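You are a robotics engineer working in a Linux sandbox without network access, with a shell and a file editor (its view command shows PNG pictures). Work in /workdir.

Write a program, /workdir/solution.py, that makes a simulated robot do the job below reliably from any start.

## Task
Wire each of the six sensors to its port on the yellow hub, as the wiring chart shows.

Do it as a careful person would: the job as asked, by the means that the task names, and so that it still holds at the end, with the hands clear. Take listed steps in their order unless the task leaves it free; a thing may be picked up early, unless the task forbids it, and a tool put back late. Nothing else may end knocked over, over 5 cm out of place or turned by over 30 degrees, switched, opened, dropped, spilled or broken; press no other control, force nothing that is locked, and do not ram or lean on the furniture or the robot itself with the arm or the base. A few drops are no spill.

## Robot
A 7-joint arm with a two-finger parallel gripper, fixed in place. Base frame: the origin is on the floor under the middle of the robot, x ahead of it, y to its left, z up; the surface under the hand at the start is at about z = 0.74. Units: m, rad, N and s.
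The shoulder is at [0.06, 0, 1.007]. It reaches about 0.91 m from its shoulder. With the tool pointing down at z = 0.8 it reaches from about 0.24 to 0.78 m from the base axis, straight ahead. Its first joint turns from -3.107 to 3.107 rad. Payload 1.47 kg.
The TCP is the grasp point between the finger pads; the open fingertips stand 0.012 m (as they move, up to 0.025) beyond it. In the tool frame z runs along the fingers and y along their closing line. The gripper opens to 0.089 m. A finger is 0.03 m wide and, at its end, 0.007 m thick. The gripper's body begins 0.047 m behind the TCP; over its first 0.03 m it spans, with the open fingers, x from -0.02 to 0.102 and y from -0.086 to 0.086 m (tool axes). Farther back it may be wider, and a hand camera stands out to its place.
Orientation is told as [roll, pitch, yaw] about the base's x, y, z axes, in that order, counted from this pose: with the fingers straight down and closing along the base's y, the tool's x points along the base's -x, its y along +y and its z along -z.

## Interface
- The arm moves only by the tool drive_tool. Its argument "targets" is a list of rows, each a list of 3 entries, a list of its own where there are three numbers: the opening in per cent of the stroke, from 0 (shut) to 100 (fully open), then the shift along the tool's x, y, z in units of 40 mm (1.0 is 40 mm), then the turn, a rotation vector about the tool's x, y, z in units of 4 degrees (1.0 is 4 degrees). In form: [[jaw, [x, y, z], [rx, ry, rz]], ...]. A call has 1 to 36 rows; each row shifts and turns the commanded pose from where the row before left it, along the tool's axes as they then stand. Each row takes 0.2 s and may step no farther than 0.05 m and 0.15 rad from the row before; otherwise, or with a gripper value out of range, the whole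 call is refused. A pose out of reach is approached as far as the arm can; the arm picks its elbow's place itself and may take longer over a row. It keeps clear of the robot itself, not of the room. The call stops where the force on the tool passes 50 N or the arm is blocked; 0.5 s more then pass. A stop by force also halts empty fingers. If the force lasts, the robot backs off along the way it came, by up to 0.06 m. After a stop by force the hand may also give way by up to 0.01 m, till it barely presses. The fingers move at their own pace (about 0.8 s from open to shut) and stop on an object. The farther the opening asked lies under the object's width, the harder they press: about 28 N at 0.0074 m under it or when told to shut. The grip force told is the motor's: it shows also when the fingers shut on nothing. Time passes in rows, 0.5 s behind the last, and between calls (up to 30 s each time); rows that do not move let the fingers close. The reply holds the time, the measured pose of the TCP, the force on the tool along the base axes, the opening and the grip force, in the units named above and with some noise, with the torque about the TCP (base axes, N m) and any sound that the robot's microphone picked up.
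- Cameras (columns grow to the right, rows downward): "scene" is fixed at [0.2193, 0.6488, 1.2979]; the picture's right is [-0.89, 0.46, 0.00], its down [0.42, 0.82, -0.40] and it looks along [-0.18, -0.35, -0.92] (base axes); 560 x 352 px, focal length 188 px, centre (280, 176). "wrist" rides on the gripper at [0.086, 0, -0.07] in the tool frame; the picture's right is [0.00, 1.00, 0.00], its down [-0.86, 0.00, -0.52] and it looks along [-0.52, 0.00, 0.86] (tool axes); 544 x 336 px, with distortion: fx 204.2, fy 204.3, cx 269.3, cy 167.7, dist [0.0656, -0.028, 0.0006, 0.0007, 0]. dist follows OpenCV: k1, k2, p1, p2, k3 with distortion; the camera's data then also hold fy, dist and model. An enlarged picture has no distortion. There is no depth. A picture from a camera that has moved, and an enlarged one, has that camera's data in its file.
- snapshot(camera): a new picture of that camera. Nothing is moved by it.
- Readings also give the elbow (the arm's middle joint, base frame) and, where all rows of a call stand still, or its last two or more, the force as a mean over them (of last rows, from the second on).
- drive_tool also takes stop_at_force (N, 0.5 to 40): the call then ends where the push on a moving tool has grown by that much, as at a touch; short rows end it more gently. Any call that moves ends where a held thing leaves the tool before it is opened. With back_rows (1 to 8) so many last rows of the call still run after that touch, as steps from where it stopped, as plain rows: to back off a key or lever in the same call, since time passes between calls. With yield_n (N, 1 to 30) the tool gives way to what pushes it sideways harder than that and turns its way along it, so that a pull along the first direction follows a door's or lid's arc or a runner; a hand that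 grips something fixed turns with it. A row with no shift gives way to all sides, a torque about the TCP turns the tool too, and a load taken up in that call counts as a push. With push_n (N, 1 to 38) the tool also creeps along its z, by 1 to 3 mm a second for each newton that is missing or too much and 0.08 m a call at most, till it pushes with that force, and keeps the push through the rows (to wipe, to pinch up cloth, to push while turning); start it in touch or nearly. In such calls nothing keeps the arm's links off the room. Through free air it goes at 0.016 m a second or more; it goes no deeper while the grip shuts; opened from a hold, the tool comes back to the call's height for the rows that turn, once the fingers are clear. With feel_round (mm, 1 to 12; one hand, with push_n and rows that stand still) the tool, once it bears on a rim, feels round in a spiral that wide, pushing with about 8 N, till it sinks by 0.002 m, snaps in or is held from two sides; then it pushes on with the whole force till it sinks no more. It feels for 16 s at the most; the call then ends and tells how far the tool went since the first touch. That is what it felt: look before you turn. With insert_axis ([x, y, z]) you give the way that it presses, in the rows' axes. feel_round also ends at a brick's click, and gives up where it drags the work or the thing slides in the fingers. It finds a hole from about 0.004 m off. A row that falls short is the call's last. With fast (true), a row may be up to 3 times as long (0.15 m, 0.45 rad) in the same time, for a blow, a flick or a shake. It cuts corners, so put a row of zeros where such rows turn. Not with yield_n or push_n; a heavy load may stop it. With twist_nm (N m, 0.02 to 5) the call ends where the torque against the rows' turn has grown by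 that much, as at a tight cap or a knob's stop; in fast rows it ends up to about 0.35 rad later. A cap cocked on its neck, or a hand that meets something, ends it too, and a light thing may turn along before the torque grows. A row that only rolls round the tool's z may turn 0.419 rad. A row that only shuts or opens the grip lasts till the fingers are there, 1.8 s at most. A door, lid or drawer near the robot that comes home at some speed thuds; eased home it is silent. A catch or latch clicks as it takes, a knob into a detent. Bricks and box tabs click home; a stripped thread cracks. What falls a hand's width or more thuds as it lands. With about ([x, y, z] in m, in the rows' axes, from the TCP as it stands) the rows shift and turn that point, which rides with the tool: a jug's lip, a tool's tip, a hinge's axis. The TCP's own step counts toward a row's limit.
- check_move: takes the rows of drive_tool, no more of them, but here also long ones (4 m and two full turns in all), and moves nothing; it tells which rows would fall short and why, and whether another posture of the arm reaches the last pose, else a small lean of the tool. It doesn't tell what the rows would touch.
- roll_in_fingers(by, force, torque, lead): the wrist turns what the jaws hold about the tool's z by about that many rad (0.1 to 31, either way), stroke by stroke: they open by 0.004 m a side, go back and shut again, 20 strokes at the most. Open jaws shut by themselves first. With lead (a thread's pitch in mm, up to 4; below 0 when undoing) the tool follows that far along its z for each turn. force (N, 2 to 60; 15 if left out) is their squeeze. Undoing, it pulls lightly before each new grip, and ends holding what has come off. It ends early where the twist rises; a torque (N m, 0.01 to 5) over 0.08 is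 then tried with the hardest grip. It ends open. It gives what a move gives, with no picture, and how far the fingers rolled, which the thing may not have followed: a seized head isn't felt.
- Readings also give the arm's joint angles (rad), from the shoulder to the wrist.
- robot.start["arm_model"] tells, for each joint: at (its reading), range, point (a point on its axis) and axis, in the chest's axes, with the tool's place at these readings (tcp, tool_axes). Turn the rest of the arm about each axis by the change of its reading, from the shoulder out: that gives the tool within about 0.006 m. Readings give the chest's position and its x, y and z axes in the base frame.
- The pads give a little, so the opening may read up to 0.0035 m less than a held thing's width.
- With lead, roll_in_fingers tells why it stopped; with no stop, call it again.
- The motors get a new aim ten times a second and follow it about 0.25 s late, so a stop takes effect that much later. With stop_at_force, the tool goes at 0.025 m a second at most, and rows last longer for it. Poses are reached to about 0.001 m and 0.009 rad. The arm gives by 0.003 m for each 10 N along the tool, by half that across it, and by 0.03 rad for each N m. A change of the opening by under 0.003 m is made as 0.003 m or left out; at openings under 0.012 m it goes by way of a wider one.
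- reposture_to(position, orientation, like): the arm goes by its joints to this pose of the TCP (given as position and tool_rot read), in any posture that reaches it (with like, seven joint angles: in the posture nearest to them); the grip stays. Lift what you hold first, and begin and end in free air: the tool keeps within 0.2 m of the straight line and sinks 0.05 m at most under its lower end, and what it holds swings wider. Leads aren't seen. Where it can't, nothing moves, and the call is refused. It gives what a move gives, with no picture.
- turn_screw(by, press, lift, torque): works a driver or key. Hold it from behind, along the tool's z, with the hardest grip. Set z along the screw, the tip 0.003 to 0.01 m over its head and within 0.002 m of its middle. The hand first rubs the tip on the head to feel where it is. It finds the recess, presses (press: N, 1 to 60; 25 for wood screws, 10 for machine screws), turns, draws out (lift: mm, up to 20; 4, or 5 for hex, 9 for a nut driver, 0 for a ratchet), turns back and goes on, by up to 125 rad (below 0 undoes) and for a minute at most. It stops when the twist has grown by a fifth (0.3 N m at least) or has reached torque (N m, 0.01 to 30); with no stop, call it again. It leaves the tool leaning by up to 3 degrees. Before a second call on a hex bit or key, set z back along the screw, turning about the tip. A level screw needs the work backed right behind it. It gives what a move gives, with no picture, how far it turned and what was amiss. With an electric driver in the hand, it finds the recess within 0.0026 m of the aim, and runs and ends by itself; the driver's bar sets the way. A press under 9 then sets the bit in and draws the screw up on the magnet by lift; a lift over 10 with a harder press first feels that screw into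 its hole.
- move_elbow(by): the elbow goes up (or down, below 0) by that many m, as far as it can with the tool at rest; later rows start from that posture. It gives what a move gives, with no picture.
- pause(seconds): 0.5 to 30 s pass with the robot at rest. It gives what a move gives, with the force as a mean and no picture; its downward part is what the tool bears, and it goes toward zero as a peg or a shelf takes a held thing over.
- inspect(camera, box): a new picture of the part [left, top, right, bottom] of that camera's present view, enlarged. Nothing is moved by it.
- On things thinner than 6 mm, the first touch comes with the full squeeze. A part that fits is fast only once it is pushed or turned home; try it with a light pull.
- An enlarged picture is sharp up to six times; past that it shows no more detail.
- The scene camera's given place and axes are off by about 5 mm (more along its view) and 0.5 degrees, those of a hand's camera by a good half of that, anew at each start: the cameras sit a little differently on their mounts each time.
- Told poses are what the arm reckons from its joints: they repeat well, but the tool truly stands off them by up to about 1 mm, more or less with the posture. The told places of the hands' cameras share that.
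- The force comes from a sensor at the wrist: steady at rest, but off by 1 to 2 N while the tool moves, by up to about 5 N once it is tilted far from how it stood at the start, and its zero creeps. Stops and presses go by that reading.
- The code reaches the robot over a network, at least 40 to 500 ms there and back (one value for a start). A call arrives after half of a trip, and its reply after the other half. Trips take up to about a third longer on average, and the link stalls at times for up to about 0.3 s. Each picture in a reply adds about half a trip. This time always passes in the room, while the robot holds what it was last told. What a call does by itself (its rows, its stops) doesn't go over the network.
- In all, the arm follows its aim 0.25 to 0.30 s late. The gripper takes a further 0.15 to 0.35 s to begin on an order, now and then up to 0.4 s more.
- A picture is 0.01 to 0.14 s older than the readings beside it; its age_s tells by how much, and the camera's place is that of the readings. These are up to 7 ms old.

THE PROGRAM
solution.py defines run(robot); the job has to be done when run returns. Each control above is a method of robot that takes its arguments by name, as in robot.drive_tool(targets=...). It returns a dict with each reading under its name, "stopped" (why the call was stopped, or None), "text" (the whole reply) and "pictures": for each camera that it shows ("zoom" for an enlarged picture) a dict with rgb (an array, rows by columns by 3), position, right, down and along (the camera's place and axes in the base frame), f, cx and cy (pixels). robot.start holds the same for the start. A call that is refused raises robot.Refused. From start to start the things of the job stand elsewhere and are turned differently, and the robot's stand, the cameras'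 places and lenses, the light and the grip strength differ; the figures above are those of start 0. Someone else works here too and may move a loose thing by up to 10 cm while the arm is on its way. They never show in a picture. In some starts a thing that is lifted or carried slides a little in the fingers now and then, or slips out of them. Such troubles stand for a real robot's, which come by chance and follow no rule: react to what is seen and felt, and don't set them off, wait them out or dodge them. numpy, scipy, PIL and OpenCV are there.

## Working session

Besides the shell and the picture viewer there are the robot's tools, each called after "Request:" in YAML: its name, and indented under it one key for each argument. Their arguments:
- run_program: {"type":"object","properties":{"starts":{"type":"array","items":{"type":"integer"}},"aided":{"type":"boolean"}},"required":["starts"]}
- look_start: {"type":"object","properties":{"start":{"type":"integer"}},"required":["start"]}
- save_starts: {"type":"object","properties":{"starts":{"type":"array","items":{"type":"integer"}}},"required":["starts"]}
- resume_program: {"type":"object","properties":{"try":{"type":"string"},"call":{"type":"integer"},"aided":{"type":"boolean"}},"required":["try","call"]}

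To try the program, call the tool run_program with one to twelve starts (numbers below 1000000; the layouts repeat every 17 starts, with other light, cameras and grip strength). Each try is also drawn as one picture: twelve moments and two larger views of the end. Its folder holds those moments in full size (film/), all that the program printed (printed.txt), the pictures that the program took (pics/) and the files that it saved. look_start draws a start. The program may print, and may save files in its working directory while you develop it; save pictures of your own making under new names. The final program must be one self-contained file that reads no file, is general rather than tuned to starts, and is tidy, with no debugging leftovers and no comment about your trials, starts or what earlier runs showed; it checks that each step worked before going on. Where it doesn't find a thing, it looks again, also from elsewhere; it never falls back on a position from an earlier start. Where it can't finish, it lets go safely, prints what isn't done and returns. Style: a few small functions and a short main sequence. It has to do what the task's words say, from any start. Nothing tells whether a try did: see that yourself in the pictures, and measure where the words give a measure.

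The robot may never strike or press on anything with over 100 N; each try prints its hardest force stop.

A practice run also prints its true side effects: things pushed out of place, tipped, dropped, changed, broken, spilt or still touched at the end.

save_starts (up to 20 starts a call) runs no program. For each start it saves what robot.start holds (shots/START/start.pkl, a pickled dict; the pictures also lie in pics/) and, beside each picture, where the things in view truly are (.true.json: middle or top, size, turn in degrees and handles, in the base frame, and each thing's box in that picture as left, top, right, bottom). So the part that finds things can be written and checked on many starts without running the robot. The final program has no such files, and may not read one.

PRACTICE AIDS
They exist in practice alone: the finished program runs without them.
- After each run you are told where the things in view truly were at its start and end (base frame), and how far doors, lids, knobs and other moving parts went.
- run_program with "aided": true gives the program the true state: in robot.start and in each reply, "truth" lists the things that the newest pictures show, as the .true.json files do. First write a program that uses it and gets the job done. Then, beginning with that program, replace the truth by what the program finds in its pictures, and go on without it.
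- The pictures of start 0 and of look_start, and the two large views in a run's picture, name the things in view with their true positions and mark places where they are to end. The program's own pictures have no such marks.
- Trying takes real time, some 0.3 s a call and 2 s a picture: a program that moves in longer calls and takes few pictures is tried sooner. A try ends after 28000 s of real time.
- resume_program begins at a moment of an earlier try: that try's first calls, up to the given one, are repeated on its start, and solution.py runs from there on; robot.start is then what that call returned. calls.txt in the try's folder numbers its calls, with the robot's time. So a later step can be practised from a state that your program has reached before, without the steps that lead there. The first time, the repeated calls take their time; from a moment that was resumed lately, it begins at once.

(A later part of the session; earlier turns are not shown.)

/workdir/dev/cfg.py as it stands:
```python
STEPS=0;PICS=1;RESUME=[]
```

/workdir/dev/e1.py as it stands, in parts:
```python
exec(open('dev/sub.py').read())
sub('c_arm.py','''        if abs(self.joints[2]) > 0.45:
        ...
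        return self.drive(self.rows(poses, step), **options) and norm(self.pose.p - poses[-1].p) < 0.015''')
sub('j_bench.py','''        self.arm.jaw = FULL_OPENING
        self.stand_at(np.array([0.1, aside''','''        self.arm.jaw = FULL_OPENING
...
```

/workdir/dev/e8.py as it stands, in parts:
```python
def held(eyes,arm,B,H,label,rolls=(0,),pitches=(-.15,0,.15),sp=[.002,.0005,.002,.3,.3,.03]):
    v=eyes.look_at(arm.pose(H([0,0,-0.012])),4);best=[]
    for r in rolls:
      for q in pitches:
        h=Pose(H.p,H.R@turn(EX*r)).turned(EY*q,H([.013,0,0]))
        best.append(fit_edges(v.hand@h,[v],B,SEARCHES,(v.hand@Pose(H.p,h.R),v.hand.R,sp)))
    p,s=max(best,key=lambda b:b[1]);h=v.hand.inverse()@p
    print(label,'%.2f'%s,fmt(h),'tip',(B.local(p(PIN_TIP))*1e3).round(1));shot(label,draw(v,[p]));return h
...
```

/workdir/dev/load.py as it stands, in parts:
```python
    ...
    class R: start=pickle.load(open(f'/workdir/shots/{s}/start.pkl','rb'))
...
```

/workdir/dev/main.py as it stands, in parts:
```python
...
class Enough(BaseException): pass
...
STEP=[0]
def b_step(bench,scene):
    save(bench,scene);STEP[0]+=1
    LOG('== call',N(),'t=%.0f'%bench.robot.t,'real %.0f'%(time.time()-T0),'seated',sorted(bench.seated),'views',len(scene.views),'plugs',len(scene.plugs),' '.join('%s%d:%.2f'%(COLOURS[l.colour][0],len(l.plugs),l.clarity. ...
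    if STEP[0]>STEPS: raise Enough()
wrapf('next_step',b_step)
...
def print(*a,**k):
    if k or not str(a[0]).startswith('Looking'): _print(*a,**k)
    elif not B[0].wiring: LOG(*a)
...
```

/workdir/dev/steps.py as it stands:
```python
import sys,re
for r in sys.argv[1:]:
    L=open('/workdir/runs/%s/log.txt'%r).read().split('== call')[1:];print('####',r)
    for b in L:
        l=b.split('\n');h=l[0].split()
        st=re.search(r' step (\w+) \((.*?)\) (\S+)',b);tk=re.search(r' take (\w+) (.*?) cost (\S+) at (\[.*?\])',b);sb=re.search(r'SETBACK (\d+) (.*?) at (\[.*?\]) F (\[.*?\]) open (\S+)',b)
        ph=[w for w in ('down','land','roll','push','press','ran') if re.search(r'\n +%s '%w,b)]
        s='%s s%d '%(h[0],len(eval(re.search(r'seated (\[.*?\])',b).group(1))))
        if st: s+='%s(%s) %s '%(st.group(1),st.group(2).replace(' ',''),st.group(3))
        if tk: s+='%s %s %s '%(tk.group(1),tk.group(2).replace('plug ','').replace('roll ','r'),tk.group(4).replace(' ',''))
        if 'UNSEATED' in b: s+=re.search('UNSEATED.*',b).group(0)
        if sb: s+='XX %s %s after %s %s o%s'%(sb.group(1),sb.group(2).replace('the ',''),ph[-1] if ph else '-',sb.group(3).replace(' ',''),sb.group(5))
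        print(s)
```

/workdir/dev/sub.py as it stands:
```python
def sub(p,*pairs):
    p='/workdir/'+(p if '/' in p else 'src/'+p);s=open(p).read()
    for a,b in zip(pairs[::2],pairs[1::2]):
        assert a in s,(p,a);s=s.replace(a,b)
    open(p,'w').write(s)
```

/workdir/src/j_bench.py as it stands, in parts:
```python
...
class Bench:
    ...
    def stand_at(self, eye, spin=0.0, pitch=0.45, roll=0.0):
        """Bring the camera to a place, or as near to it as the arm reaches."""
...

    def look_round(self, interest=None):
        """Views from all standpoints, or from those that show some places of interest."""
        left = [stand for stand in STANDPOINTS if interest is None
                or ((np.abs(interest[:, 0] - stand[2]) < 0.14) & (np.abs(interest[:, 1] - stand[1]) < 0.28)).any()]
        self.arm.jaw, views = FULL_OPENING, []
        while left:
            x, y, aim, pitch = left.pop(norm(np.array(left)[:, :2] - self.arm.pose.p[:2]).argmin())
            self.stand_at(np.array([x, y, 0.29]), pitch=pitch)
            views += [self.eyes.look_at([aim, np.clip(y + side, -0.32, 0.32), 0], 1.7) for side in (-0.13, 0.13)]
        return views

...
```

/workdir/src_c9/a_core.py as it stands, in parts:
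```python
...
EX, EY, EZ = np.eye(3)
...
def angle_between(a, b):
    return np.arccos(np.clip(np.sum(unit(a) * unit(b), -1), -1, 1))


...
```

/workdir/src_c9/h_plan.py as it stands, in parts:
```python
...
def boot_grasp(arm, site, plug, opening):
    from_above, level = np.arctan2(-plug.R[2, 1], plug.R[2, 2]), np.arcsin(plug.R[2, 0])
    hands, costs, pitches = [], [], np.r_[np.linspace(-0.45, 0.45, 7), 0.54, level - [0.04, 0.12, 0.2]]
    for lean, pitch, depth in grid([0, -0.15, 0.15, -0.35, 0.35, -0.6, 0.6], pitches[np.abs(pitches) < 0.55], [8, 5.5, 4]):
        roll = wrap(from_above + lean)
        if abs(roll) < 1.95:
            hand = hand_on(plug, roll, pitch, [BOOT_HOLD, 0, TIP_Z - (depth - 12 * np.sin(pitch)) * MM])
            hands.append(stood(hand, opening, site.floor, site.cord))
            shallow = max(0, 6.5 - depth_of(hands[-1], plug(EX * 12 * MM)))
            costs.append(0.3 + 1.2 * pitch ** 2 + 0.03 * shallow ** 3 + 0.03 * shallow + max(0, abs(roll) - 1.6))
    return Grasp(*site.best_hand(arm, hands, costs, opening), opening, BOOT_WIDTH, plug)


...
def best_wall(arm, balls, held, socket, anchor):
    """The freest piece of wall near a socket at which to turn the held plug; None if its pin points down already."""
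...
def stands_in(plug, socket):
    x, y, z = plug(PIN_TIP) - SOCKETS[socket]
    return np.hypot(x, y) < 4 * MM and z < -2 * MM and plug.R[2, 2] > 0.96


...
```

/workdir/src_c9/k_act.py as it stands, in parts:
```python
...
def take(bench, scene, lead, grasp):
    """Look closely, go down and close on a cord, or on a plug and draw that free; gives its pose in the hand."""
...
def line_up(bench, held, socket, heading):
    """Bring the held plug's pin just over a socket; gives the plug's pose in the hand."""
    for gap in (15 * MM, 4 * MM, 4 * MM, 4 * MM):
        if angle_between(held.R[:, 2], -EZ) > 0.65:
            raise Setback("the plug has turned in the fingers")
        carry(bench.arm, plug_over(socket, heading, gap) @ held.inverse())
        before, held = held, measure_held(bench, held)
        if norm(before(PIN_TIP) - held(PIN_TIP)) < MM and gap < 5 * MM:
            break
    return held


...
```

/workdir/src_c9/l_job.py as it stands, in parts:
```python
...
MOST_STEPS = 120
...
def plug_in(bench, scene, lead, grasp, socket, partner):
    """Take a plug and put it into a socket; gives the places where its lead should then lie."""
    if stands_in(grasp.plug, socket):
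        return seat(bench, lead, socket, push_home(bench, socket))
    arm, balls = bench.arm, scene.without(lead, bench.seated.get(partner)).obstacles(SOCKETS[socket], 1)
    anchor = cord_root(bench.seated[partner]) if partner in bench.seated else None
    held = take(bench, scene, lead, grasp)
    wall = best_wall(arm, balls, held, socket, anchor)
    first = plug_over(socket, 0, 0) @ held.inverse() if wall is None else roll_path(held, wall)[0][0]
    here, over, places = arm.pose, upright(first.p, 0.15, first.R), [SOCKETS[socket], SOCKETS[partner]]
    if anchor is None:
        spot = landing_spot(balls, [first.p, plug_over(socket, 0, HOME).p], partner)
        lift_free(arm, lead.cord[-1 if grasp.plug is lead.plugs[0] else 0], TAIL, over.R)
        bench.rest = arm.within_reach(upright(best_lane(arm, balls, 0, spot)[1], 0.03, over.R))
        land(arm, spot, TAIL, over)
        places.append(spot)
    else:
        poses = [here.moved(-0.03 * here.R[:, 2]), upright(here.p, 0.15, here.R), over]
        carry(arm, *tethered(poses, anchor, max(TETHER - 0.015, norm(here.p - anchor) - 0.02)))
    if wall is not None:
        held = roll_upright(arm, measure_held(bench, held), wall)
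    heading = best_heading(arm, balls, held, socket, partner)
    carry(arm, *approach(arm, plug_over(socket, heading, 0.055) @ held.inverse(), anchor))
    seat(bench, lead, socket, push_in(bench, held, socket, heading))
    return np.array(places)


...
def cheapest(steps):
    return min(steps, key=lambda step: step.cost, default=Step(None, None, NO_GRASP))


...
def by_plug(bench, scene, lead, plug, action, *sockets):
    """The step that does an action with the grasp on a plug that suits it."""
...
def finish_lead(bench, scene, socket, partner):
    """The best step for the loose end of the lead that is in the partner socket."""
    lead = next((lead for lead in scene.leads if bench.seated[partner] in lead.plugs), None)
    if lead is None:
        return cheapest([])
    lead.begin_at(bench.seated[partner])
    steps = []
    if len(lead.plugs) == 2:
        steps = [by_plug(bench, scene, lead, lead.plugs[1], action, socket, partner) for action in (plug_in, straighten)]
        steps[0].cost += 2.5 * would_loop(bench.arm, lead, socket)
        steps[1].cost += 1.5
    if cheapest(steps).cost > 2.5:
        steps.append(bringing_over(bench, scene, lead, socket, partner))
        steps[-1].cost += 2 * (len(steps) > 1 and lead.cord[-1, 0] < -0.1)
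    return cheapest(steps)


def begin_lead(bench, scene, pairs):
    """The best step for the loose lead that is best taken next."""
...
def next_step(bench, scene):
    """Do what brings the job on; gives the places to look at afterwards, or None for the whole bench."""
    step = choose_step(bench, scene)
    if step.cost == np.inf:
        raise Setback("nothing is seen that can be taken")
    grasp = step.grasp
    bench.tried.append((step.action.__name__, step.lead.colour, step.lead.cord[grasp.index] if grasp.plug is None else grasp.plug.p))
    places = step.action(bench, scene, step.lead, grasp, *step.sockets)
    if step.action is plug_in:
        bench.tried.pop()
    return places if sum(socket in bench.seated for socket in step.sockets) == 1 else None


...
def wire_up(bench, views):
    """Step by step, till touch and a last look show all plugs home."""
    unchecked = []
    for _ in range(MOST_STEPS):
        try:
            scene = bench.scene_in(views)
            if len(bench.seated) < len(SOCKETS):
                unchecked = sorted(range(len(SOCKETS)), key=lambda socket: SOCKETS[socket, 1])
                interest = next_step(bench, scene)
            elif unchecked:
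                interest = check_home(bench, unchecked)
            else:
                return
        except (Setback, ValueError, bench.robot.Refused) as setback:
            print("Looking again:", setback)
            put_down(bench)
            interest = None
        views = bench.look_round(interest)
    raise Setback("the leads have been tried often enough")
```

View /workdir/v/m.png

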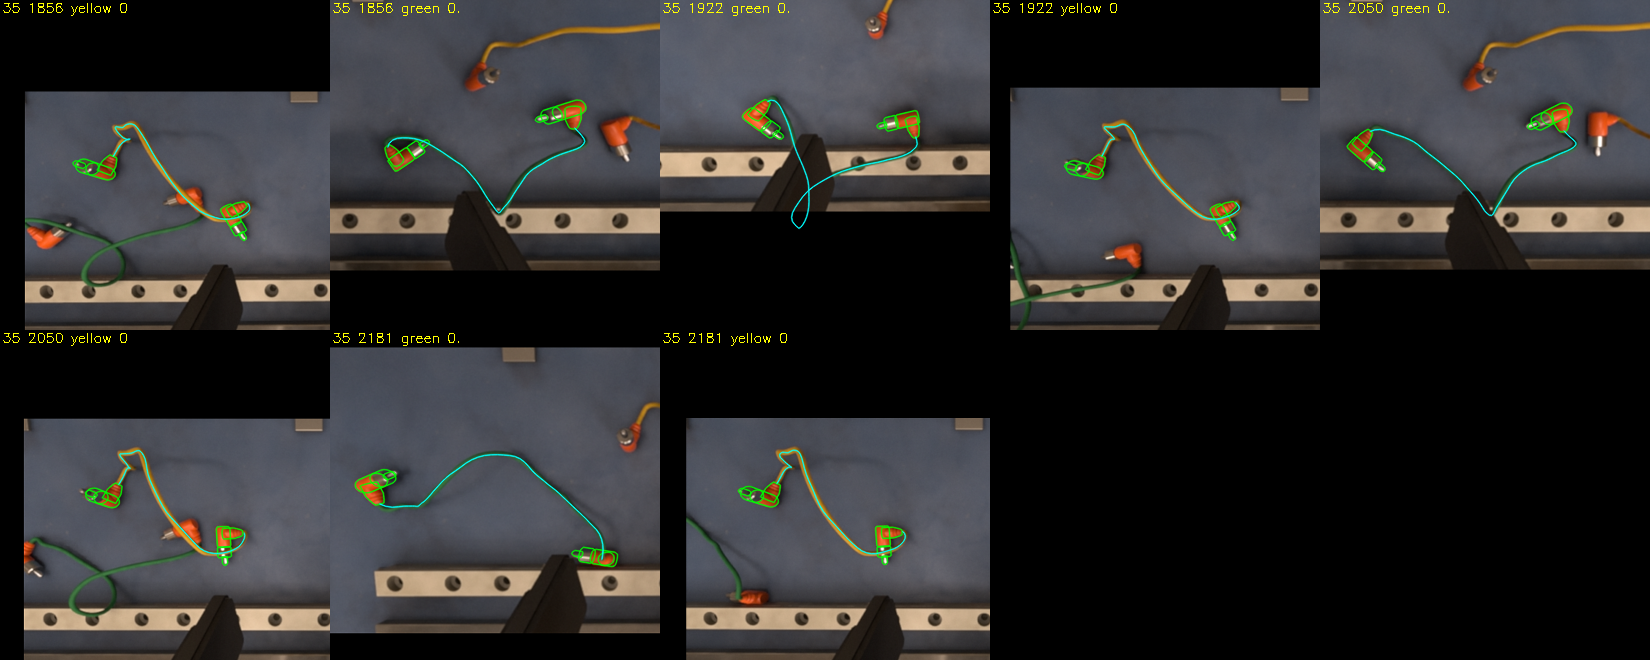

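```bash
cd /workdir; python3 dev/steps.py $(ls runs | grep '^031_' | grep -v start32) > /tmp/s31.txt; python3 - <<'E'
import re,collections
C=collections.defaultdict(collections.Counter)
for l in open('/tmp/s31.txt'):
    m=re.match(r'\d+ s(\d+) (\w+)\((.*?)\) (\S+) \w+ (w\d+|cord)',l)
    if not m: continue
    k=m[2]+' '+m[5]
    if m[2]=='plug_in': k+=' second' if int(m[3].split(',')[0])>5 else ' first'
    x=re.search(r'XX \d+ (.*?) \[',l);C[k][x[1] if x else 'ok']+=1
for k,c in sorted(C.items()):
    print(k,sum(c.values()));[print('    ',n,w) for w,n in c.most_common()]
E
grep -E "turned in|not well|did not turn|free wall" /tmp/s31.txt; grep -n '####' /tmp/s31.txt
```

```text
bring_over cord 44
     27 ok
     6 cord is not where it was after -
     5 fingers did not close on thing after -
     4 cord caught after down
     2 cord caught after land
lay_out cord 59
     50 ok
     3 cord is not where it was after -
     3 fingers did not close on thing after -
     3 cord caught after down
lay_plug w14 16
     10 ok
     3 fingers did not close on thing after -
     1 cord caught after land
     1 fingers met something after -
     1 plug is not where it was after -
lay_plug w8 21
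     14 ok
     4 fingers did not close on thing after -
     2 fingers met something after -
     1 cord caught after down
plug_in w14 first 11
     9 ok
     1 fingers did not close on thing after -
     1 plug is not where it was after -
plug_in w14 second 1
     1 ok
plug_in w8 first 73
     45 ok
     6 plug did not turn after roll
     5 plug has turned in fingers after push
     5 there is no free wall to turn plug at after down
     3 fingers did not close on thing after -
     2 cord caught after down
     2 plug is not where it was after -
     1 plug did not click in after press
     1 thing slipped out after land
     1 plug is on another lead after -
     1 plug is not well in hand after land
     1 thing slipped out after down
plug_in w8 second 70
     51 ok
     4 plug has turned in fingers after push
     3 plug did not turn after roll
     2 there is no free wall to turn plug at after down
     2 fingers did not close on thing after -
     1 plug is not where it was after -
     1 thing slipped out after roll
     1 thing slipped out after down
     1 plug is not well in hand after push
     1 plug is not well in hand after down
     1 plug has turned in fingers after press
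     1 cord caught after roll
     1 cord caught after down
pull_aside cord 2
     2 ok
straighten w14 26
     20 ok
     3 fingers met something after -
     2 plug is not where it was after -
     1 cord caught after down
straighten w8 32
     25 ok
     4 fingers did not close on thing after -
     1 cord caught after down
     1 fingers met something after -
     1 plug is on another lead after -
832 s8 plug_in(0,8) 6.9 green w8 r0.91 [47,-273,51] XX 849 plug has turned in fingers after push [-26,91,116] o8.0
1201 s7 plug_in(11,4) 2.1 purple w8 r1.64 [-185,-233,34] XX 1213 there is no free wall to turn plug at after down [-188,-234,49] o8.0
1272 s7 plug_in(11,4) 3.1 purple w8 r1.68 [-185,-234,36] XX 1279 there is no free wall to turn plug at after down [-187,-234,54] o8.0
1564 s8 plug_in(0,8) 6.1 white w8 r1.94 [192,337,28] XX 1573 there is no free wall to turn plug at after down [192,337,47] o8.0
2405 s11 plug_in(9,5) 0.8 yellow w8 r-1.59 [-170,-354,37] XX 2420 plug has turned in fingers after push [-34,-154,103] o8.0
2711 s11 plug_in(9,5) 1.9 yellow w8 r-1.19 [-234,-279,38] XX 2727 plug has turned in fingers after push [-19,-128,101] o8.0
267 s0 plug_in(3,7) 2.5 purple w8 r1.94 [194,156,30] XX 278 there is no free wall to turn plug at after down [194,156,49] o8.0
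334 s0 plug_in(3,7) 3.1 purple w8 r-1.93 [130,-140,35] XX 356 plug has turned in fingers after push [-22,-15,114] o8.0
413 s0 plug_in(2,10) 2.7 white w8 r1.32 [108,342,27] XX 430 plug did not turn after roll [27,4,106] o0.0
791 s0 plug_in(3,7) 3.0 purple w8 r-0.58 [142,299,36] XX 800 there is no free wall to turn plug at after down [147,298,54] o8.0
2562 s10 plug_in(5,9) 5.9 red w8 r1.34 [145,48,38] XX 2583 plug has turned in fingers after push [-35,-93,93] o8.0
192 s2 plug_in(2,10) 1.5 red w8 r0.66 [56,-208,50] XX 209 plug has turned in fingers after push [-26,13,114] o8.0
1928 s6 plug_in(4,11) 4.4 purple w8 r-1.70 [-192,-117,31] XX 1945 plug did not turn after roll [25,-47,107] o0.0
2060 s6 plug_in(4,11) 3.4 yellow w8 r1.88 [164,335,29] XX 2076 plug did not turn after roll [29,-75,108] o0.0
1176 s9 plug_in(8,0) 0.6 black w8 r1.69 [-150,340,24] XX 1191 plug did not turn after roll [29,122,107] o3.1
2038 s11 plug_in(9,5) 0.5 white w8 r1.76 [-146,-325,26] XX 2055 plug did not turn after roll [34,-158,106] o0.0
768 s4 plug_in(1,6) 2.2 yellow w8 r1.67 [52,373,26] XX 785 plug did not turn after roll [27,39,105] o0.0
1285 s5 plug_in(6,1) 0.8 white w8 r1.37 [-162,294,37] XX 1300 plug is not well in hand after push [23,260,138] o7.9
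1399 s5 plug_in(6,1) 0.8 white w8 r1.64 [-142,318,28] XX 1411 plug is not well in hand after down [46,266,150] o8.3
2250 s8 plug_in(0,8) 10.4 green w8 r-1.93 [125,155,31] XX 2260 there is no free wall to turn plug at after down [125,152,49] o7.9
916 s6 plug_in(4,11) 3.0 red w8 r-1.29 [148,-120,39] XX 927 plug is not well in hand after land [49,-51,150] o0.0
1048 s6 plug_in(4,11) 3.8 red w8 r-1.10 [145,-114,39] XX 1065 plug has turned in fingers after push [-30,-63,109] o8.0
2316 s11 plug_in(9,5) 1.0 green w8 r-1.45 [-155,-310,27] XX 2335 plug has turned in fingers after push [-15,-158,122] o8.0
654 s6 plug_in(3,7) 9.8 purple w8 r1.08 [146,-307,40] XX 661 there is no free wall to turn plug at after down [145,-307,57] o8.1
846 s6 plug_in(3,7) 2.2 purple w8 r1.29 [146,-42,35] XX 862 plug did not turn after roll [27,-28,101] o3.2
1311 s8 plug_in(1,6) 2.7 red w8 r-1.46 [166,-191,30] XX 1326 plug did not turn after roll [32,78,107] o0.0
1732 s11 plug_in(8,0) 1.3 black w8 r1.69 [-116,179,29] XX 1747 plug did not turn after roll [28,124,109] o3.2
1980 s11 plug_in(9,5) 1.2 black w8 r-1.63 [-163,-354,29] XX 1996 plug has turned in fingers after push [-7,-111,210] o8.3
2054 s11 plug_in(9,5) 1.6 black w8 r-1.53 [-128,-314,30] XX 2097 plug has turned in fingers after press [-34,-163,99] o8.1
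1:#### 031_start29
26:#### 031_start30
78:#### 031_start31
120:#### 031_start33
162:#### 031_start34
220:#### 031_start35
278:#### 031_start36
318:#### 031_start37
352:#### 031_start38
```

```bash
cd /workdir; show(){ awk -v a=$2 '/^== call/{p=($3==a)} p' runs/031_start$1/log.txt | cut -c1-170; }; show 30 832; show 30 2405; show 31 334; show 33 192; show 36 1048; show 36 2316; show 38 2054; show 31 267;show 30 1201
```

```text
== call 2405 t=3869 real 4144 seated [0, 1, 2, 3, 4, 5, 6, 7, 8, 10, 11] views 12 plugs 12 y2:0.81 p2:0.74 r2:0.63 g2:0.59 w2:0.46 b2:0.31
 step plug_in (9, 5) 0.8
 take yellow plug w8 roll -1.59 cost 0.8 at [-170, -354, 37] z [ 0.4   0.07 -0.91]
  colours [ 0.9 -0.7  0.5 -0.9 -0.6 -0.9]
  down 2412 F [ 0.9  0.4 -0.8] open 8.0 depth [ 6.8 12.5]
  held 2414 found 0.67 tip moved [ 0.4  1.2 -0.2] roll -1.68 pitch -0.52 x 24.3 depth [ 6.3 12.5] open 8.0
 roll 2414 wall [20, -201] roll -1.68
 push 2418 socket 9 heading 0.00
  held 2420 found 0.62 tip moved [-3.8 -6.7 -3.6] roll 0.12 pitch -0.63 x 24.4 depth [ 6.9 14.5] open 8.0
 SETBACK 2420 the plug has turned in the fingers at [-34, -154, 103] F [ 1.4  0.9 -1. ] open 8.0
   call 2424 stopped in row 1: the force on the tool  [] [ 1.3  0.3 -0.7] open 0.0080
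== call 334 t=515 real 474 seated [] views 32 plugs 12 p2:0.81 r2:0.69 g2:0.68 w2:0.65 b2:0.47 y1:0.44
 step plug_in (3, 7) 3.1
 take purple plug w8 roll -1.93 cost 1.2 at [130, -140, 35] z [ 0.37  0.37 -0.85]
  colours [-0.3 -0.3  0.  -0.3 -0.2  1. ]
  down 346 F [ 0.2 -0.3 -0.2] open 8.0 depth [9.  9.8]
 land 348 [-180, 280, 0] -> [41, 314, 150]
  held 350 found 0.70 tip moved [-1.6  1.4  4.2] roll -1.78 pitch 0.10 x 23.4 depth [8.2 7. ] open 7.7
 roll 350 wall [20, 289] roll -1.78
 push 354 socket 3 heading -0.15
  held 356 found 0.74 tip moved [-10.5  30.7 -12.6] roll -1.01 pitch 0.02 x 21.7 depth [4.7 4.5] open 8.0
 SETBACK 356 the plug has turned in the fingers at [-22, -15, 114] F [0.2 0.1 0.1] open 8.0
   call 360 stopped in row 1: the force on the tool  [] [-0.1  0.   0. ] open 0.0077
   call 363  ['heard: thud'] [ 0.2 -0.2  0.2] open 0.0890
== call 192 t=324 real 346 seated [3, 7] views 32 plugs 12 r2:0.85 p2:0.79 g2:0.71 y2:0.76 b2:0.58 w2:0.49
 step plug_in (2, 10) 1.5
 take red plug w8 roll 0.66 cost 0.4 at [56, -208, 50] z [-0.01 -0.2  -0.98]
  colours [-0.2 -0.2  0.8 -0.2  1.2 -0.2]
  down 199 F [-0.1 -0.2 -0.5] open 8.0 depth [5.1 7. ]
 land 201 [-180, -240, 0] -> [43, 13, 150]
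  held 203 found 0.74 tip moved [ 0.2  0.3 -0.6] roll 0.67 pitch -0.15 x 23.8 depth [6.1 7.9] open 8.0
 roll 203 wall [20, 40] roll 0.67
 push 207 socket 2 heading 0.15
  held 209 found 0.54 tip moved [-28.5  13.2 -12. ] roll -0.36 pitch -0.91 x 20.2 depth [ 2.3 13.2] open 8.0
 SETBACK 209 the plug has turned in the fingers at [-26, 13, 114] F [ 0.5 -0.4 -0.4] open 8.0
   call 213 stopped in row 1: the force on the tool  [] [ 0.2 -0.8  0.5] open 0.0080
== call 1048 t=1882 real 2031 seated [1, 2, 3, 6, 7, 10] views 32 plugs 12 r2:0.84 y2:0.70 p2:0.67 b2:0.62 g2:0.69 w2:0.43
 step plug_in (4, 11) 3.8
 take red plug w8 roll -1.10 cost 1.1 at [145, -114, 39] z [-0.05  0.59 -0.81]
  colours [-0.3 -0.2 -0.3 -0.3  0.8 -0.3]
  down 1055 F [1.2 0.3 0.1] open 8.0 depth [3.4 5.8]
 land 1057 [-180, -300, 0] -> [49, -51, 150]
  held 1059 found 0.74 tip moved [-2.3 -1.   2.5] roll -1.14 pitch -0.36 x 24.2 depth [5.1 9.4] open 8.0
 roll 1059 wall [20, -80] roll -1.14
 push 1063 socket 4 heading 0.30
  held 1065 found 0.59 tip moved [-11.4  -6.7  -4.4] roll 0.09 pitch -0.69 x 23.7 depth [ 4.4 12.6] open 8.0
 SETBACK 1065 the plug has turned in the fingers at [-30, -63, 109] F [ 0.6  0.  -0.3] open 8.0
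   call 1069 stopped in row 1: the force on the tool  [] [ 0.1 -0.1  0.4] open 0.0080
== call 2316 t=4263 real 4895 seated [0, 1, 2, 3, 4, 5, 6, 7, 8, 10, 11] views 12 plugs 12 g2:0.72 p2:0.66 y2:0.54 b2:0.52 r2:0.55 w2:0.39
 step plug_in (9, 5) 1.0
 take green plug w8 roll -1.45 cost 0.7 at [-155, -310, 27] z [ 0.04  0.01 -1.  ]
  colours [-0.9 -0.8 -0.6  1.1 -0.9 -0.8]
  down 2327 F [-0.3  0.3 -0.9] open 8.4 depth [8.5 3.8]
  held 2329 found 0.66 tip moved [ 6.6 -5.9 15.5] roll -0.81 pitch 0.50 x 25.9 depth [7.7 1.7] open 8.0
 roll 2329 wall [20, -141] roll -0.81
 push 2333 socket 9 heading 0.00
  held 2335 found 0.68 tip moved [ 2.4  0.3 -2.5] roll -0.15 pitch 0.60 x 24.9 depth [ 5.2 -2. ] open 8.0
 SETBACK 2335 the plug has turned in the fingers at [-15, -158, 122] F [-0.6  0.9 -0.9] open 8.0
   call 2339 stopped in row 1: the force on the tool  [] [ 0.2  0.4 -0.5] open 0.0080
== call 2054 t=3262 real 4093 seated [0, 1, 2, 3, 4, 5, 6, 7, 8, 10, 11] views 32 plugs 12 r2:0.82 b2:0.79 p2:0.69 y2:0.69 g2:0.67 w2:0.23
 step plug_in (9, 5) 1.6
 take black plug w8 roll -1.53 cost 1.3 at [-128, -314, 30] z [ 0.16  0.16 -0.98]
  colours [-0.8 -0.8  1.1 -0.8 -0.8 -0.8]
  down 2066 F [ 0.4  0.8 -0.5] open 8.1 depth [8.9 2.9]
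  held 2068 found 0.70 tip moved [-0.5 -3.3  6.3] roll -1.06 pitch 0.49 x 22.7 depth [13.4  7.4] open 8.1
 roll 2068 wall [20, -100] roll -1.06
 push 2072 socket 9 heading 0.60
  held 2074 found 0.65 tip moved [ 4.2  1.9 -0.1] roll -0.11 pitch 0.59 x 24.6 depth [8.8 1.7] open 8.1
  held 2076 found 0.62 tip moved [-2.5 -0.1  3.5] roll -0.14 pitch 0.49 x 25.6 depth [8.2 2.3] open 8.1
  held 2078 found 0.70 tip moved [ 2.5  0.9 -3.5] roll -0.16 pitch 0.56 x 25.8 depth [9.5 2.8] open 8.1
  held 2080 found 0.73 tip moved [ 0.5 -0.1 -1.3] roll -0.16 pitch 0.57 x 26.1 depth [10.6  3.8] open 8.1
  press False -8.4:0 OFF [-2.   3.4  8.4] joints [ 0.64  1.23  0.    0.44 -0.35  1.87 -1.01] -3.8:0 -2.5:-0(-0,0|-10.8,4.3) -0.1:-0(-0,0|-15.6,5.9) 1.2:0 4.0:0 6.0:5 6.6:
  held 2094 found 0.74 tip moved [-0.2  3.2 -4.1] roll -0.30 pitch 0.60 x 25.4 depth [12.9  5.7] open 8.1
  held 2097 found 0.75 tip moved [ 0.2  3.3 -4.6] roll -0.30 pitch 0.61 x 25.3 depth [13.   5.7] open 8.1
 SETBACK 2097 the plug has turned in the fingers at [-34, -163, 99] F [-0.3  1.4  2.7] open 8.1
   call 2101 stopped in row 1: the force on the tool  [] [-0.3  1.  -0.9] open 0.0081
== call 267 t=414 real 375 seated [] views 32 plugs 12 p2:0.84 g2:0.71 r2:0.69 w2:0.67 b2:0.47 y1:0.45
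 step plug_in (3, 7) 2.5
 take purple plug w8 roll 1.94 cost 0.9 at [194, 156, 30] z [ 0.34  0.03 -0.94]
  colours [-1.  -1.  -1.  -1.  -0.8  1.3]
  down 278 F [-0.1 -0.1 -0.2] open 8.0 depth [5.6 8.1]
 SETBACK 278 there is no free wall to turn the plug at at [194, 156, 49] F [-0.1 -0.1 -0.2] open 8.0
== call 1201 t=1906 real 1990 seated [1, 2, 3, 4, 6, 7, 10] views 32 plugs 12 r2:0.76 p2:0.80 y2:0.70 w2:0.64 g2:0.63 b2:0.34
 step plug_in (11, 4) 2.1
 take purple plug w8 roll 1.64 cost 0.7 at [-185, -233, 34] z [-0.03 -0.24 -0.97]
  colours [-0.5 -0.5 -0.5 -0.5 -0.2  1.1]
  down 1213 F [1.  0.5 0.1] open 8.0 depth [10.4 15. ]
 SETBACK 1213 there is no free wall to turn the plug at at [-188, -234, 49] F [1.  0.5 0.1] open 8.0
```

```bash
cd /workdir; cat dev/m2.py; ls runs/031_start30/d08[34]* runs/031_start30/d24[01]* runs/031_start33/d020* runs/031_start36/d23[23]* runs/031_start36/d106*; cat src/f_edge.py
```

```text
import sys,cv2,numpy as np,glob
# m2.py cols width run:callprefix[_kind] ...
cols,w=int(sys.argv[1]),int(sys.argv[2]);h=w*352//560;ims=[]
for a in sys.argv[3:]:
    r,k=a.split(':');fs=sorted(glob.glob('/workdir/runs/%s/%s*'%(r,k)))
    for f in fs:
        im=cv2.resize(cv2.imread(f),(w,h),interpolation=cv2.INTER_AREA);cv2.putText(im,r[4:]+' '+f.split('/')[-1][:-4],(3,12),0,.42,(0,255,255),1);ims.append(im)
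ims+=[ims[0]*0]*(-len(ims)%cols)
cv2.imwrite('/workdir/v/m.png',np.vstack([np.hstack(ims[i:i+cols]) for i in range(0,len(ims),cols)]))
runs/031_start30/d0835_held.jpg
runs/031_start30/d0837_held.jpg
runs/031_start30/d2412_take.jpg
runs/031_start30/d2414_held.jpg
runs/031_start33/d0201_hang.jpg
runs/031_start33/d0203_held.jpg
runs/031_start33/d0209_held.jpg
runs/031_start33/d0209_last.jpg
runs/031_start36/d1065_held.jpg
runs/031_start36/d1065_last.jpg
runs/031_start36/d1066_fail.jpg
runs/031_start36/d1067_fail.jpg
runs/031_start36/d2327_take.jpg
runs/031_start36/d2329_held.jpg
runs/031_start36/d2335_held.jpg
runs/031_start36/d2335_last.jpg
runs/031_start36/d2336_fail.jpg
runs/031_start36/d2337_fail.jpg


# ---------------------------------------------------------------- measuring a plug closely

def rim(index, along, radius, count=24):
    angles = np.arange(count) * 2 * np.pi / count
    return np.roll(np.c_[np.full(count, along), radius * np.cos(angles), radius * np.sin(angles)], index, 1)


RIMS = [np.vstack([rim(index, *ring) for ring in outline]) for index, outline in PARTS] + [rim(2, *BODY[1][-1])]


def plug_contour(plug, view):
    """Points on the edges of a plug that the view should show, with the outward direction of each."""
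    eye, points, normals = plug.local(view.camera.p), [], []
    for corners in RIMS[:4 + int(eye[2] > 0.25 * norm(eye))]:
        hull = corners[cv2.convexHull(view.project(plug(corners)).astype(np.float32), returnPoints=False)[:, 0]]
        sides = np.roll(hull, -1, 0) - hull
        across = np.cross(sides, unit(hull - eye))
        ends = np.cumsum(norm(across))
        marks = np.arange(0.5 * MM, ends[-1], MM)
        k = np.searchsorted(ends, marks)
        points.append(hull[k] + sides[k] * (1 - (ends[k] - marks) / norm(across[k]))[:, None])
        normals.append(unit(across[k]) * np.sign((across[k] * (hull[k] - corners.mean(0))).sum(1))[:, None])
    points, normals = np.vstack(points), np.vstack(normals)
    sight = (points + 0.3 * MM * normals)[:, None] + unit(eye - points)[:, None] * np.arange(0.5, 40, 2)[:, None] * MM
    clear = (part_distance(sight, PARTS).min(1) > 0) & view.sees(plug(points))
    return plug(points[clear]), normals[clear] @ plug.R.T


def edge_offsets(view, points, normals, search):
    """How far along its normal the clearest edge lies from each point, and how clear it is (0 to 1)."""
    if "log" not in view.cache:
        view.cache["log"] = np.log(view.smooth() + 12)
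    cell = max(0.12 * MM, 0.6 * np.median(view.pixel_size(points)))
    steps = np.arange(-int(search / cell) - 2, int(search / cell) + 3) * cell
    profile = view.sample(view.cache["log"], points[:, None] + normals[:, None] * steps[:, None])
    change = profile[:, 2:] - profile[:, :-2]
    slope = norm(change - 0.6 * change.mean(-1, keepdims=True))
    best = (np.sqrt(slope) * np.exp(-0.5 * (steps[1:-1] / search) ** 2))[:, 1:-1].argmax(1) + 1
    three = np.array([slope[np.arange(len(points)), best + k] for k in (-1, 0, 1)])
    fine = np.clip(0.5 * (three[0] - three[2]) / np.minimum(three[0] - 2 * three[1] + three[2], -1e-6), -1, 1)
    return steps[best + 1] + fine * cell, three[1] ** 2 / (three[1] ** 2 + 0.06 ** 2)


def fit_edges(plug, views, searches, belief):
    """Draw a plug's pose to the edges in some views; gives it with the share of its edges that are found."""
    found = 0.0
    for search in searches:
        slopes, offsets, clear = [], [], []
        for view in views:
            points, normals = plug_contour(plug, view)
            if len(points) > 10:
                slopes.append(np.c_[normals, np.cross(points - plug.p, normals)])
                for values, new in zip((offsets, clear), edge_offsets(view, points, normals, search)):
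                    values.append(new)
        if not slopes:
            return plug, 0.0
        slopes, offsets, clear = np.vstack(slopes), np.concatenate(offsets), np.concatenate(clear)
        found = np.mean(clear * np.exp(-(offsets / (0.4 * MM)) ** 2))
        weight = clear / (1 + (2.5 * offsets / search) ** 2) / (1.5 * MM) ** 2
        normal, pull = slopes.T @ (slopes * weight[:, None]), slopes.T @ (offsets * weight)
        trust, back = belief_terms(belief, plug)
        plug = plug.nudged(np.linalg.solve(normal + trust + np.diag([2e5] * 3 + [30] * 3), pull + back))
    return plug, found


SEARCHES = np.array([2, 2, 1.5, 1.2, 1, 0.8, 0.6, 0.5, 0.5]) * MM


def fit_held(guess, view):
    """The pose of a plug between the fingers, where it may have turned; gives it with the share of its edges that are found."""
    by_boot, axes = view.opening < 11 * MM, view.hand.R
    spread, pivot = [0.0015, 0.0005, 0.003, 0.3 if by_boot else 0.05, 0.3, 0.03], guess(EX * 12 * MM * by_boot)
    eyes, rays = outline_rays([view], guess([0, 0, -5 * MM]), 200)

    def fit_from(start, belief):
        plug, found = fit_edges(start, [view], SEARCHES, belief)
        gaps = silhouette(plug, eyes, rays)[0] / MM
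        on_outline = np.sum(np.exp(-(gaps / 0.6) ** 2) / 2 - np.clip(gaps / 1.5, 0, 1)) / (len(gaps) + 1)
        as_guessed = np.exp(-(norm(plug(PIN_TIP) - guess(PIN_TIP)) / (2 * MM)) ** 2)
        return found + on_outline + 0.07 * as_guessed, plug, found, belief

    fits, turns = [], grid(np.arange(-2, 3) * 0.25 if by_boot else [0], np.arange(-4, 5) * 0.18, [0])
    for some in (turns[norm(turns) < 0.32], turns[norm(turns) >= 0.32]):
        for spin in some:
            belief = guess.turned(axes @ spin, pivot), axes, spread
            outlined = fit_plug(belief[0], eyes, rays, np.array([3, 2, 1.5, 1, 0.7, 0.5]) * MM, belief)
            fits += [fit_from(start, belief) for start in (belief[0], outlined)]
        _, plug, found, belief = max(fits, key=lambda fit: fit[0])
        for pitch, depth in grid([-0.07, 0, 0.07], [-1.5 * MM, 0, 1.5 * MM]):
            start = plug.turned(axes[:, 1] * pitch, plug.p).moved(depth * unit(plug.p - view.camera.p))
            fits.append(fit_from(start, belief))
        _, plug, found, _ = max(fits, key=lambda fit: fit[0])
        if found > 0.65:
            break
    return plug, found
```

```bash
cd /workdir; python3 dev/steps.py $(ls runs | grep -E '^0(29|30)_') > /tmp/s30.txt; cat /tmp/s30.txt /tmp/s31.txt | grep -E "plug_in.* r-?1\.(7[5-9]|[89])" | cut -c1-130; grep -h -B12 "did not turn" runs/031_start3[34578]/log.txt | grep -E "take|held|roll|call |SETB" | cut -c1-150
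```

```text
347 s3 plug_in(10,2) 0.6 green w8 r-1.75 [-113,70,25] 
806 s6 plug_in(4,11) 2.7 purple w8 r1.78 [141,252,34] XX 812 fingers did not close on thing after - [142,252,35] o0.0
625 s5 plug_in(6,1) 1.5 red w8 r1.83 [-178,304,32] XX 639 cord caught after roll [43,266,68] o8.0
443 s4 plug_in(1,6) 2.8 green w8 r-1.84 [136,36,34] 
380 s3 plug_in(7,3) 0.9 red w8 r1.80 [-145,221,28] 
1378 s7 plug_in(11,4) 1.6 purple w8 r1.78 [-209,-203,38] XX 1384 fingers did not close on thing after - [-209,-203,38] o3.2
1564 s8 plug_in(0,8) 6.1 white w8 r1.94 [192,337,28] XX 1573 there is no free wall to turn plug at after down [192,337,47] o8.0
130 s0 plug_in(3,7) 0.7 purple w8 r1.79 [67,-345,31] XX 141 fingers did not close on thing after - [54,-322,85] o0.0
267 s0 plug_in(3,7) 2.5 purple w8 r1.94 [194,156,30] XX 278 there is no free wall to turn plug at after down [194,156,49] o8.0
334 s0 plug_in(3,7) 3.1 purple w8 r-1.93 [130,-140,35] XX 356 plug has turned in fingers after push [-22,-15,114] o8.0
2060 s6 plug_in(4,11) 3.4 yellow w8 r1.88 [164,335,29] XX 2076 plug did not turn after roll [29,-75,108] o0.0
2302 s8 plug_in(0,8) 7.3 purple w8 r-1.76 [138,11,34] 
2038 s11 plug_in(9,5) 0.5 white w8 r1.76 [-146,-325,26] XX 2055 plug did not turn after roll [34,-158,106] o0.0
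840 s4 plug_in(1,6) 1.4 yellow w8 r1.76 [63,32,52] XX 850 thing slipped out after land [-132,223,236] o0.0
2250 s8 plug_in(0,8) 10.4 green w8 r-1.93 [125,155,31] XX 2260 there is no free wall to turn plug at after down [125,152,49] o7.9
2987 s10 plug_in(5,9) 6.8 yellow w8 r1.75 [156,-1,39] 
1044 s6 plug_in(3,7) 2.6 purple w8 r1.82 [146,224,31] 
1560 s8 plug_in(0,8) 7.1 yellow w8 r-1.76 [115,-192,31] 
 SETBACK 1877 the plug did not click in at [-4, -56, 170] F [-0.1 -1.1  0.2] open 0.0
== call 1928 t=2640 real 3021 seated [1, 2, 3, 6, 7, 10] views 32 plugs 12 y2:0.83 r2:0.78 g2:0.70 w2:0.57 b2:0.57 p2:0.61
 take purple plug w8 roll -1.70 cost 1.5 at [-192, -117, 31] z [ 0.17  0.36 -0.92]
   call 1939  ['heard: pop'] [ 0.3 -1.2  0.3] open 0.0080
  held 1942 found 0.79 tip moved [0.1 0.1 1.1] roll -1.55 pitch 0.51 x 24.3 depth [8.  1.9] open 8.0
 roll 1942 wall [20, -60] roll -1.55
   call 1944 stopped in row 9: the held thing left th [] [ 0.  -1.6  0.7] open 0.0000
 SETBACK 1945 the plug did not turn at [25, -47, 107] F [ 0.1 -1.8  0.7] open 0.0
 take purple cord 50 cost 3.1 at [-50, -181, 84] z [ 0.  0. -1.]
== call 2060 t=2891 real 3279 seated [1, 2, 3, 6, 7, 10] views 32 plugs 12 p2:0.85 y2:0.83 r2:0.79 g2:0.67 b2:0.64 w2:0.57
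 take yellow plug w8 roll 1.88 cost 1.8 at [164, 335, 29] z [ 0.39  0.03 -0.92]
  held 2073 found 0.79 tip moved [ 0.5  1.5 -3.4] roll 1.77 pitch 0.44 x 25.0 depth [6.5 1.2] open 8.0
 roll 2073 wall [20, -60] roll 1.77
   call 2075 stopped in row 8: the held thing left th [] [-0.7 -1.2  1. ] open 0.0000
 SETBACK 2076 the plug did not turn at [29, -75, 108] F [-0.6 -1.1  0.7] open 0.0
 take black plug w8 roll 1.44 cost 1.5 at [-111, 175, 26] z [ 0.14 -0.06 -0.99]
   call 1150 stopped in row 34: the force on the tool [] [ 1.  -1.6 -0.1] open 0.0079
== call 1176 t=2071 real 2472 seated [0, 1, 2, 3, 4, 6, 7, 10, 11] views 14 plugs 12 p2:0.73 b2:0.71 g2:0.71 r2:0.73 y2:0.57 w2:0.48
 take black plug w8 roll 1.69 cost 0.6 at [-150, 340, 24] z [ 0.04 -0.02 -1.  ]
  held 1188 found 0.73 tip moved [ 0.4 -0.4 -6. ] roll 1.75 pitch 0.26 x 25.3 depth [6.4 3.3] open 7.9
 roll 1188 wall [20, 141] roll 1.75
 SETBACK 1191 the plug did not turn at [29, 122, 107] F [-1.9 -0.6 -0.6] open 3.1
   call 2013 stopped in row 34: the force on the tool [] [-1.7  1.7  0.3] open 0.0137
== call 2038 t=3161 real 3649 seated [0, 1, 2, 3, 4, 5, 6, 7, 8, 10, 11] views 12 plugs 12 p2:0.74 r2:0.72 y2:0.67 g2:0.64 b2:0.37 w2:0.47
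 take white plug w8 roll 1.76 cost 0.5 at [-146, -325, 26] z [ 0.04 -0.15 -0.99]
  held 2052 found 0.75 tip moved [-0.3 -0.   1.2] roll 1.59 pitch 0.28 x 23.4 depth [6.3 2.9] open 7.9
 roll 2052 wall [20, -141] roll 1.59
   call 2054 stopped in row 7: the held thing left th [] [-0.6 -0.4 -0.6] open 0.0000
 SETBACK 2055 the plug did not turn at [34, -158, 106] F [-0.7 -0.7 -0.5] open 0.0
  held 698 found 0.67 tip moved [-0.5  0.7 -0.4] roll -0.03 pitch -0.34 x 23.8 depth [ 7.7 11.8] open 7.9
   call 705  ['heard: snap'] [-2.5  7.8 21.1] open 0.0076
== call 768 t=1123 real 1425 seated [2, 3, 7, 10] views 32 plugs 12 r2:0.79 y2:0.75 b2:0.69 g2:0.73 p2:0.61 w2:0.56
 take yellow plug w8 roll 1.67 cost 1.8 at [52, 373, 26] z [ 0.08 -0.04 -1.  ]
  held 782 found 0.68 tip moved [ 0.1  0.5 -3.2] roll 1.58 pitch 0.11 x 23.1 depth [4.7 3.4] open 7.9
 roll 782 wall [20, 60] roll 1.58
   call 784 stopped in row 9: the held thing left th [] [-0.6 -0.6  0.3] open 0.0000
 SETBACK 785 the plug did not turn at [27, 39, 105] F [-0.5 -0.6  1.2] open 0.0
 take black cord 36 cost 5.7 at [-6, 92, 140] z [ 0.29 -0.04 -0.96]
== call 846 t=1379 real 1613 seated [2, 4, 5, 9, 10, 11] views 32 plugs 12 p2:0.88 r2:0.84 b2:0.80 g2:0.66 y2:0.61 w2:0.41
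 take purple plug w8 roll 1.29 cost 0.9 at [146, -42, 35] z [ 0.35  0.13 -0.93]
  held 859 found 0.61 tip moved [4.3 0.1 0.4] roll 1.22 pitch -0.14 x 26.1 depth [5.4 7. ] open 8.1
 roll 859 wall [20, 0] roll 1.22
 SETBACK 862 the plug did not turn at [27, -28, 101] F [-0.1 -0.4 -0.6] open 3.2
   call 1259  ['heard: snap'] [-2.5 -5.3 12.9] open 0.0081
== call 1311 t=2161 real 2525 seated [2, 3, 4, 5, 7, 9, 10, 11] views 32 plugs 12 r2:0.85 b2:0.75 p2:0.67 g2:0.68 y2:0.58 w2:0.42
 take red plug w8 roll -1.46 cost 1.4 at [166, -191, 30] z [ 0.2  -0.04 -0.98]
   call 1316 stopped in row 3: the force on the tool  [] [0.2 0.4 1.4] open 0.0143
  held 1323 found 0.74 tip moved [-1.4  0.5 -2.6] roll -1.58 pitch 0.24 x 22.8 depth [4.2 1.4] open 8.1
 roll 1323 wall [20, 60] roll -1.58
   call 1325 stopped in row 8: the held thing left th [] [-0.1  0.3 -0.4] open 0.0000
 SETBACK 1326 the plug did not turn at [32, 78, 107] F [-0.5  0.1 -0.3] open 0.0
  held 1699 found 0.82 tip moved [-3.3  0.5  0.7] roll 0.03 pitch 0.23 x 23.1 depth [7.2 4.4] open 8.1
  held 1701 found 0.78 tip moved [-0.3  0.2 -0.1] roll 0.03 pitch 0.22 x 22.9 depth [7.4 4.7] open 8.1
   call 1706  ['heard: snap'] [-4.  -3.6 11.2] open 0.0081
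== call 1732 t=2983 real 3491 seated [0, 1, 2, 3, 4, 5, 6, 7, 9, 10, 11] views 14 plugs 12 p2:0.66 r2:0.62 g2:0.59 y2:0.30 w2:0.30 b2:0.48
 take black plug w8 roll 1.69 cost 1.1 at [-116, 179, 29] z [ 0.38 -0.13 -0.91]
  held 1744 found 0.58 tip moved [-0.  -0.4 -3.2] roll 1.75 pitch 0.44 x 25.7 depth [6.9 1.7] open 8.4
 roll 1744 wall [20, 141] roll 1.75
 SETBACK 1747 the plug did not turn at [28, 124, 109] F [-0.3  0.1  0.4] open 3.2
```

```bash
cd /workdir; cat > dev/e2.py <<'E'
exec(open('dev/sub.py').read())
sub('k_act.py','angle_between(held.R[:, 2], -EZ) > 0.65','angle_between(held.R[:, 2], -EZ) > 0.8')
sub('h_plan.py','if abs(roll) < 1.95:','if abs(roll) < (1.85 if site.sweep is None else 1.95):')
sub('j_bench.py','''    def look_round(self, interest=None):
        """Views from all standpoints, or from those that show some places of interest."""''',
'''    def look_round(self, interest=None, aside=0.0):
        """Views from so far aside of all standpoints, or of those that show some places of interest."""''',
'self.stand_at(np.array([x, y, 0.29]), pitch=pitch)','self.stand_at(np.array([x, y + aside, 0.29]), pitch=pitch)')
sub('l_job.py','''    if stands_in(grasp.plug, socket):
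''','''    if socket not in bench.seated and stands_in(grasp.plug, socket):
''','''    held = take(bench, scene, lead, grasp)
    wall = best_wall(''','''    held = take(bench, scene, lead, grasp)
    bench.seated.pop(socket, None)
    wall = best_wall(''',
'''    """The best step for the loose end of the lead that is in the partner socket."""''',
'''    """The best step for the loose end of the lead that is in the partner socket; the last resort is to put the lead in anew."""''',
'''lead.cord[-1, 0] < -0.1)
    return cheapest(steps)''','''lead.cord[-1, 0] < -0.1)
    if cheapest(steps).cost > 4.5:
        steps.append(by_plug(bench, scene, lead, lead.plugs[0], plug_in, partner, socket))
        steps[-1].cost += 4.5
    return cheapest(steps)''',
'''        bench.tried.pop()
''','''        bench.tried = [entry for entry in bench.tried if entry[1] != step.lead.colour]
''','''    for _ in range(MOST_STEPS):''','''    for count in range(MOST_STEPS):''',
'bench.look_round(interest)','bench.look_round(interest, 0.025 * (count % 3 - 1))')
sub('dev/main.py',"if STEP[0]>STEPS: raise Enough()","if STEP[0]>STEPS or time.time()-T0>globals().get('REAL',1e9): raise Enough()")
E
python3 dev/e2.py; dev/build.sh dev/util.py dev/main.py; cat dev/load.py; python3 dev/t24.py 031_start34,1516 031_start34,1574 031_start34,2114 031_start34,2283 031_start34,3265 031_start35,3268
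```

```text
2344 solution.py
import glob,pickle,sys,time
sys.path.insert(0,'/workdir')
from mont import mont
for _f in sorted(glob.glob('/workdir/src/[a-y]_*.py')): exec(compile(open(_f).read(),_f,'exec'))
np.set_printoptions(precision=4,suppress=True,linewidth=170)
def dataset(s):
    d=pickle.load(open(f'/workdir/runs/0{13 if s<9 else 14}_start{s}/log.pkl','rb'))
    M=Pose(*d['mount']);B=Pose(*d['board']);mk=lambda L:[View(p,Pose(*h),o).placed(B,M) for p,h,o in L]
    return mk(d['views'])[:-1],Pose(*d['board']),[B.inverse()@Pose(*p) for p in d['plugs']],mk(d['chart'])
def draw(view,plugs=(),cords=(),scale=1.0,pts=None):
    im=cv2.resize(view.rgb[:,:,::-1],None,fx=scale,fy=scale,interpolation=cv2.INTER_CUBIC)
    F=lambda P:np.round(((view.project(P)+.5)*scale-.5)*16).astype(np.int32)
    for k,p in enumerate(plugs):
        if not view.shows(p.p,-30): continue
        for part in (BODY,BOOT,COLLAR,PIN):
            cv2.polylines(im,[cv2.convexHull(F(p(plug_skin((part,),0.001))))],True,(0,255,0) if part in(BODY,BOOT) else (255,255,0),1,cv2.LINE_AA,4) if False else cv2.polylines(im,[cv2.convexHull(F(p(plug_skin((part,),0.001))))],True,(0,255,0) if part[1][0,1]<0.0061 and part is not PIN else (255,255,0),1,cv2.LINE_AA,4)
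        cv2.putText(im,str(k),tuple((F(p.p)//16).tolist()),0,.4,(255,255,255))
    for c in cords:
        cv2.polylines(im,[F(c)],False,(255,255,0),1,cv2.LINE_AA,4)
    if pts is not None:
        for q in F(pts): cv2.circle(im,tuple(q.tolist()),16,(255,0,255),-1,cv2.LINE_AA,4)
    return im
def truth_match(p,T):
    c=p([0.0065,0,-0.01375]);T=[t for t in T if 'plug' in t['name']]
    t=min(T,key=lambda t:norm(c-t['centre']))
    return (c-t['centre'])*1e3,t['tilt'],np.degrees(np.arccos(p.R[2,2]))
def crop(v,c,plugs=(),cords=(),size=.045,out=200):
    h=size/v.pixel_size(c);px=v.project(c);sc=out/(2*h)
    w=View(dict(rgb=cv2.warpAffine(v.rgb,np.array([[sc,0,-(px[0]-h)*sc],[0,sc,-(px[1]-h)*sc]]),(out,out),flags=cv2.INTER_CUBIC),f=v.f*sc,cx=(v.centre[0]-px[0]+h)*sc,cy=(v.centre[1]-px[1]+h)*sc,position=v.camera.p,right=v.camera.R[:,0],down=v.camera.R[:,1],along=v.camera.R[:,2]))
    return draw(w,plugs,cords)
def scene_of(s):
    V,B,PL,C=dataset(s)
    leads=[Lead(c,[Pose(*p) for p in ps],cord,cl) for c,ps,cord,cl in pickle.load(open(f'/workdir/dev/leads{s}.pkl','rb'))]
    class R: start=pickle.load(open(f'/workdir/shots/{s}/start.pkl','rb'))
    arm=Arm(R);arm.frame=B
    return arm,Scene(V,[p for l in leads for p in l.plugs],sorted(leads,key=lambda l:l.colour))
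031_start34 1516 [0, 1, 2, 3, 4, 5, 6, 7, 8, 10, 11] bring_over white (9, 5) 4.90 grasp 4.90 28  0.7s
031_start34 1574 [0, 1, 2, 3, 4, 5, 6, 7, 8, 10, 11] plug_in white (5, 9) 5.98 grasp 0.07 None w14 open 28 d12 10.2 slope -0.15 low 57.9 hook 1.9 roll -0.00 0.5s
031_start34 2114 [0, 1, 2, 3, 4, 5, 6, 7, 8, 10, 11] plug_in white (5, 9) 6.49 grasp 0.65 None w14 open 28 d12 6.8 slope -0.43 low 54.5 hook 1.6 roll -0.00 0.5s
031_start34 2283 [0, 1, 2, 3, 4, 5, 6, 7, 8, 10, 11] plug_in white (5, 9) 6.50 grasp 0.65 None w14 open 28 d12 6.8 slope -0.43 low 54.5 hook 1.7 roll -0.00 0.5s
031_start34 3265 [0, 1, 2, 3, 4, 5, 6, 7, 8, 10, 11] plug_in white (5, 9) 5.78 grasp 0.39 None w14 open 28 d12 8.5 slope -0.30 low 56.0 hook 1.6 roll -0.00 0.4s
031_start35 3268 [0, 1, 2, 3, 4, 5, 6, 7, 8, 10, 11] straighten yellow (9, 5) 3.60 grasp 0.60 None w8 open 22 d12 8.0 slope -0.42 low 7.2 hook 1.8 roll 1.55 0.2s
```

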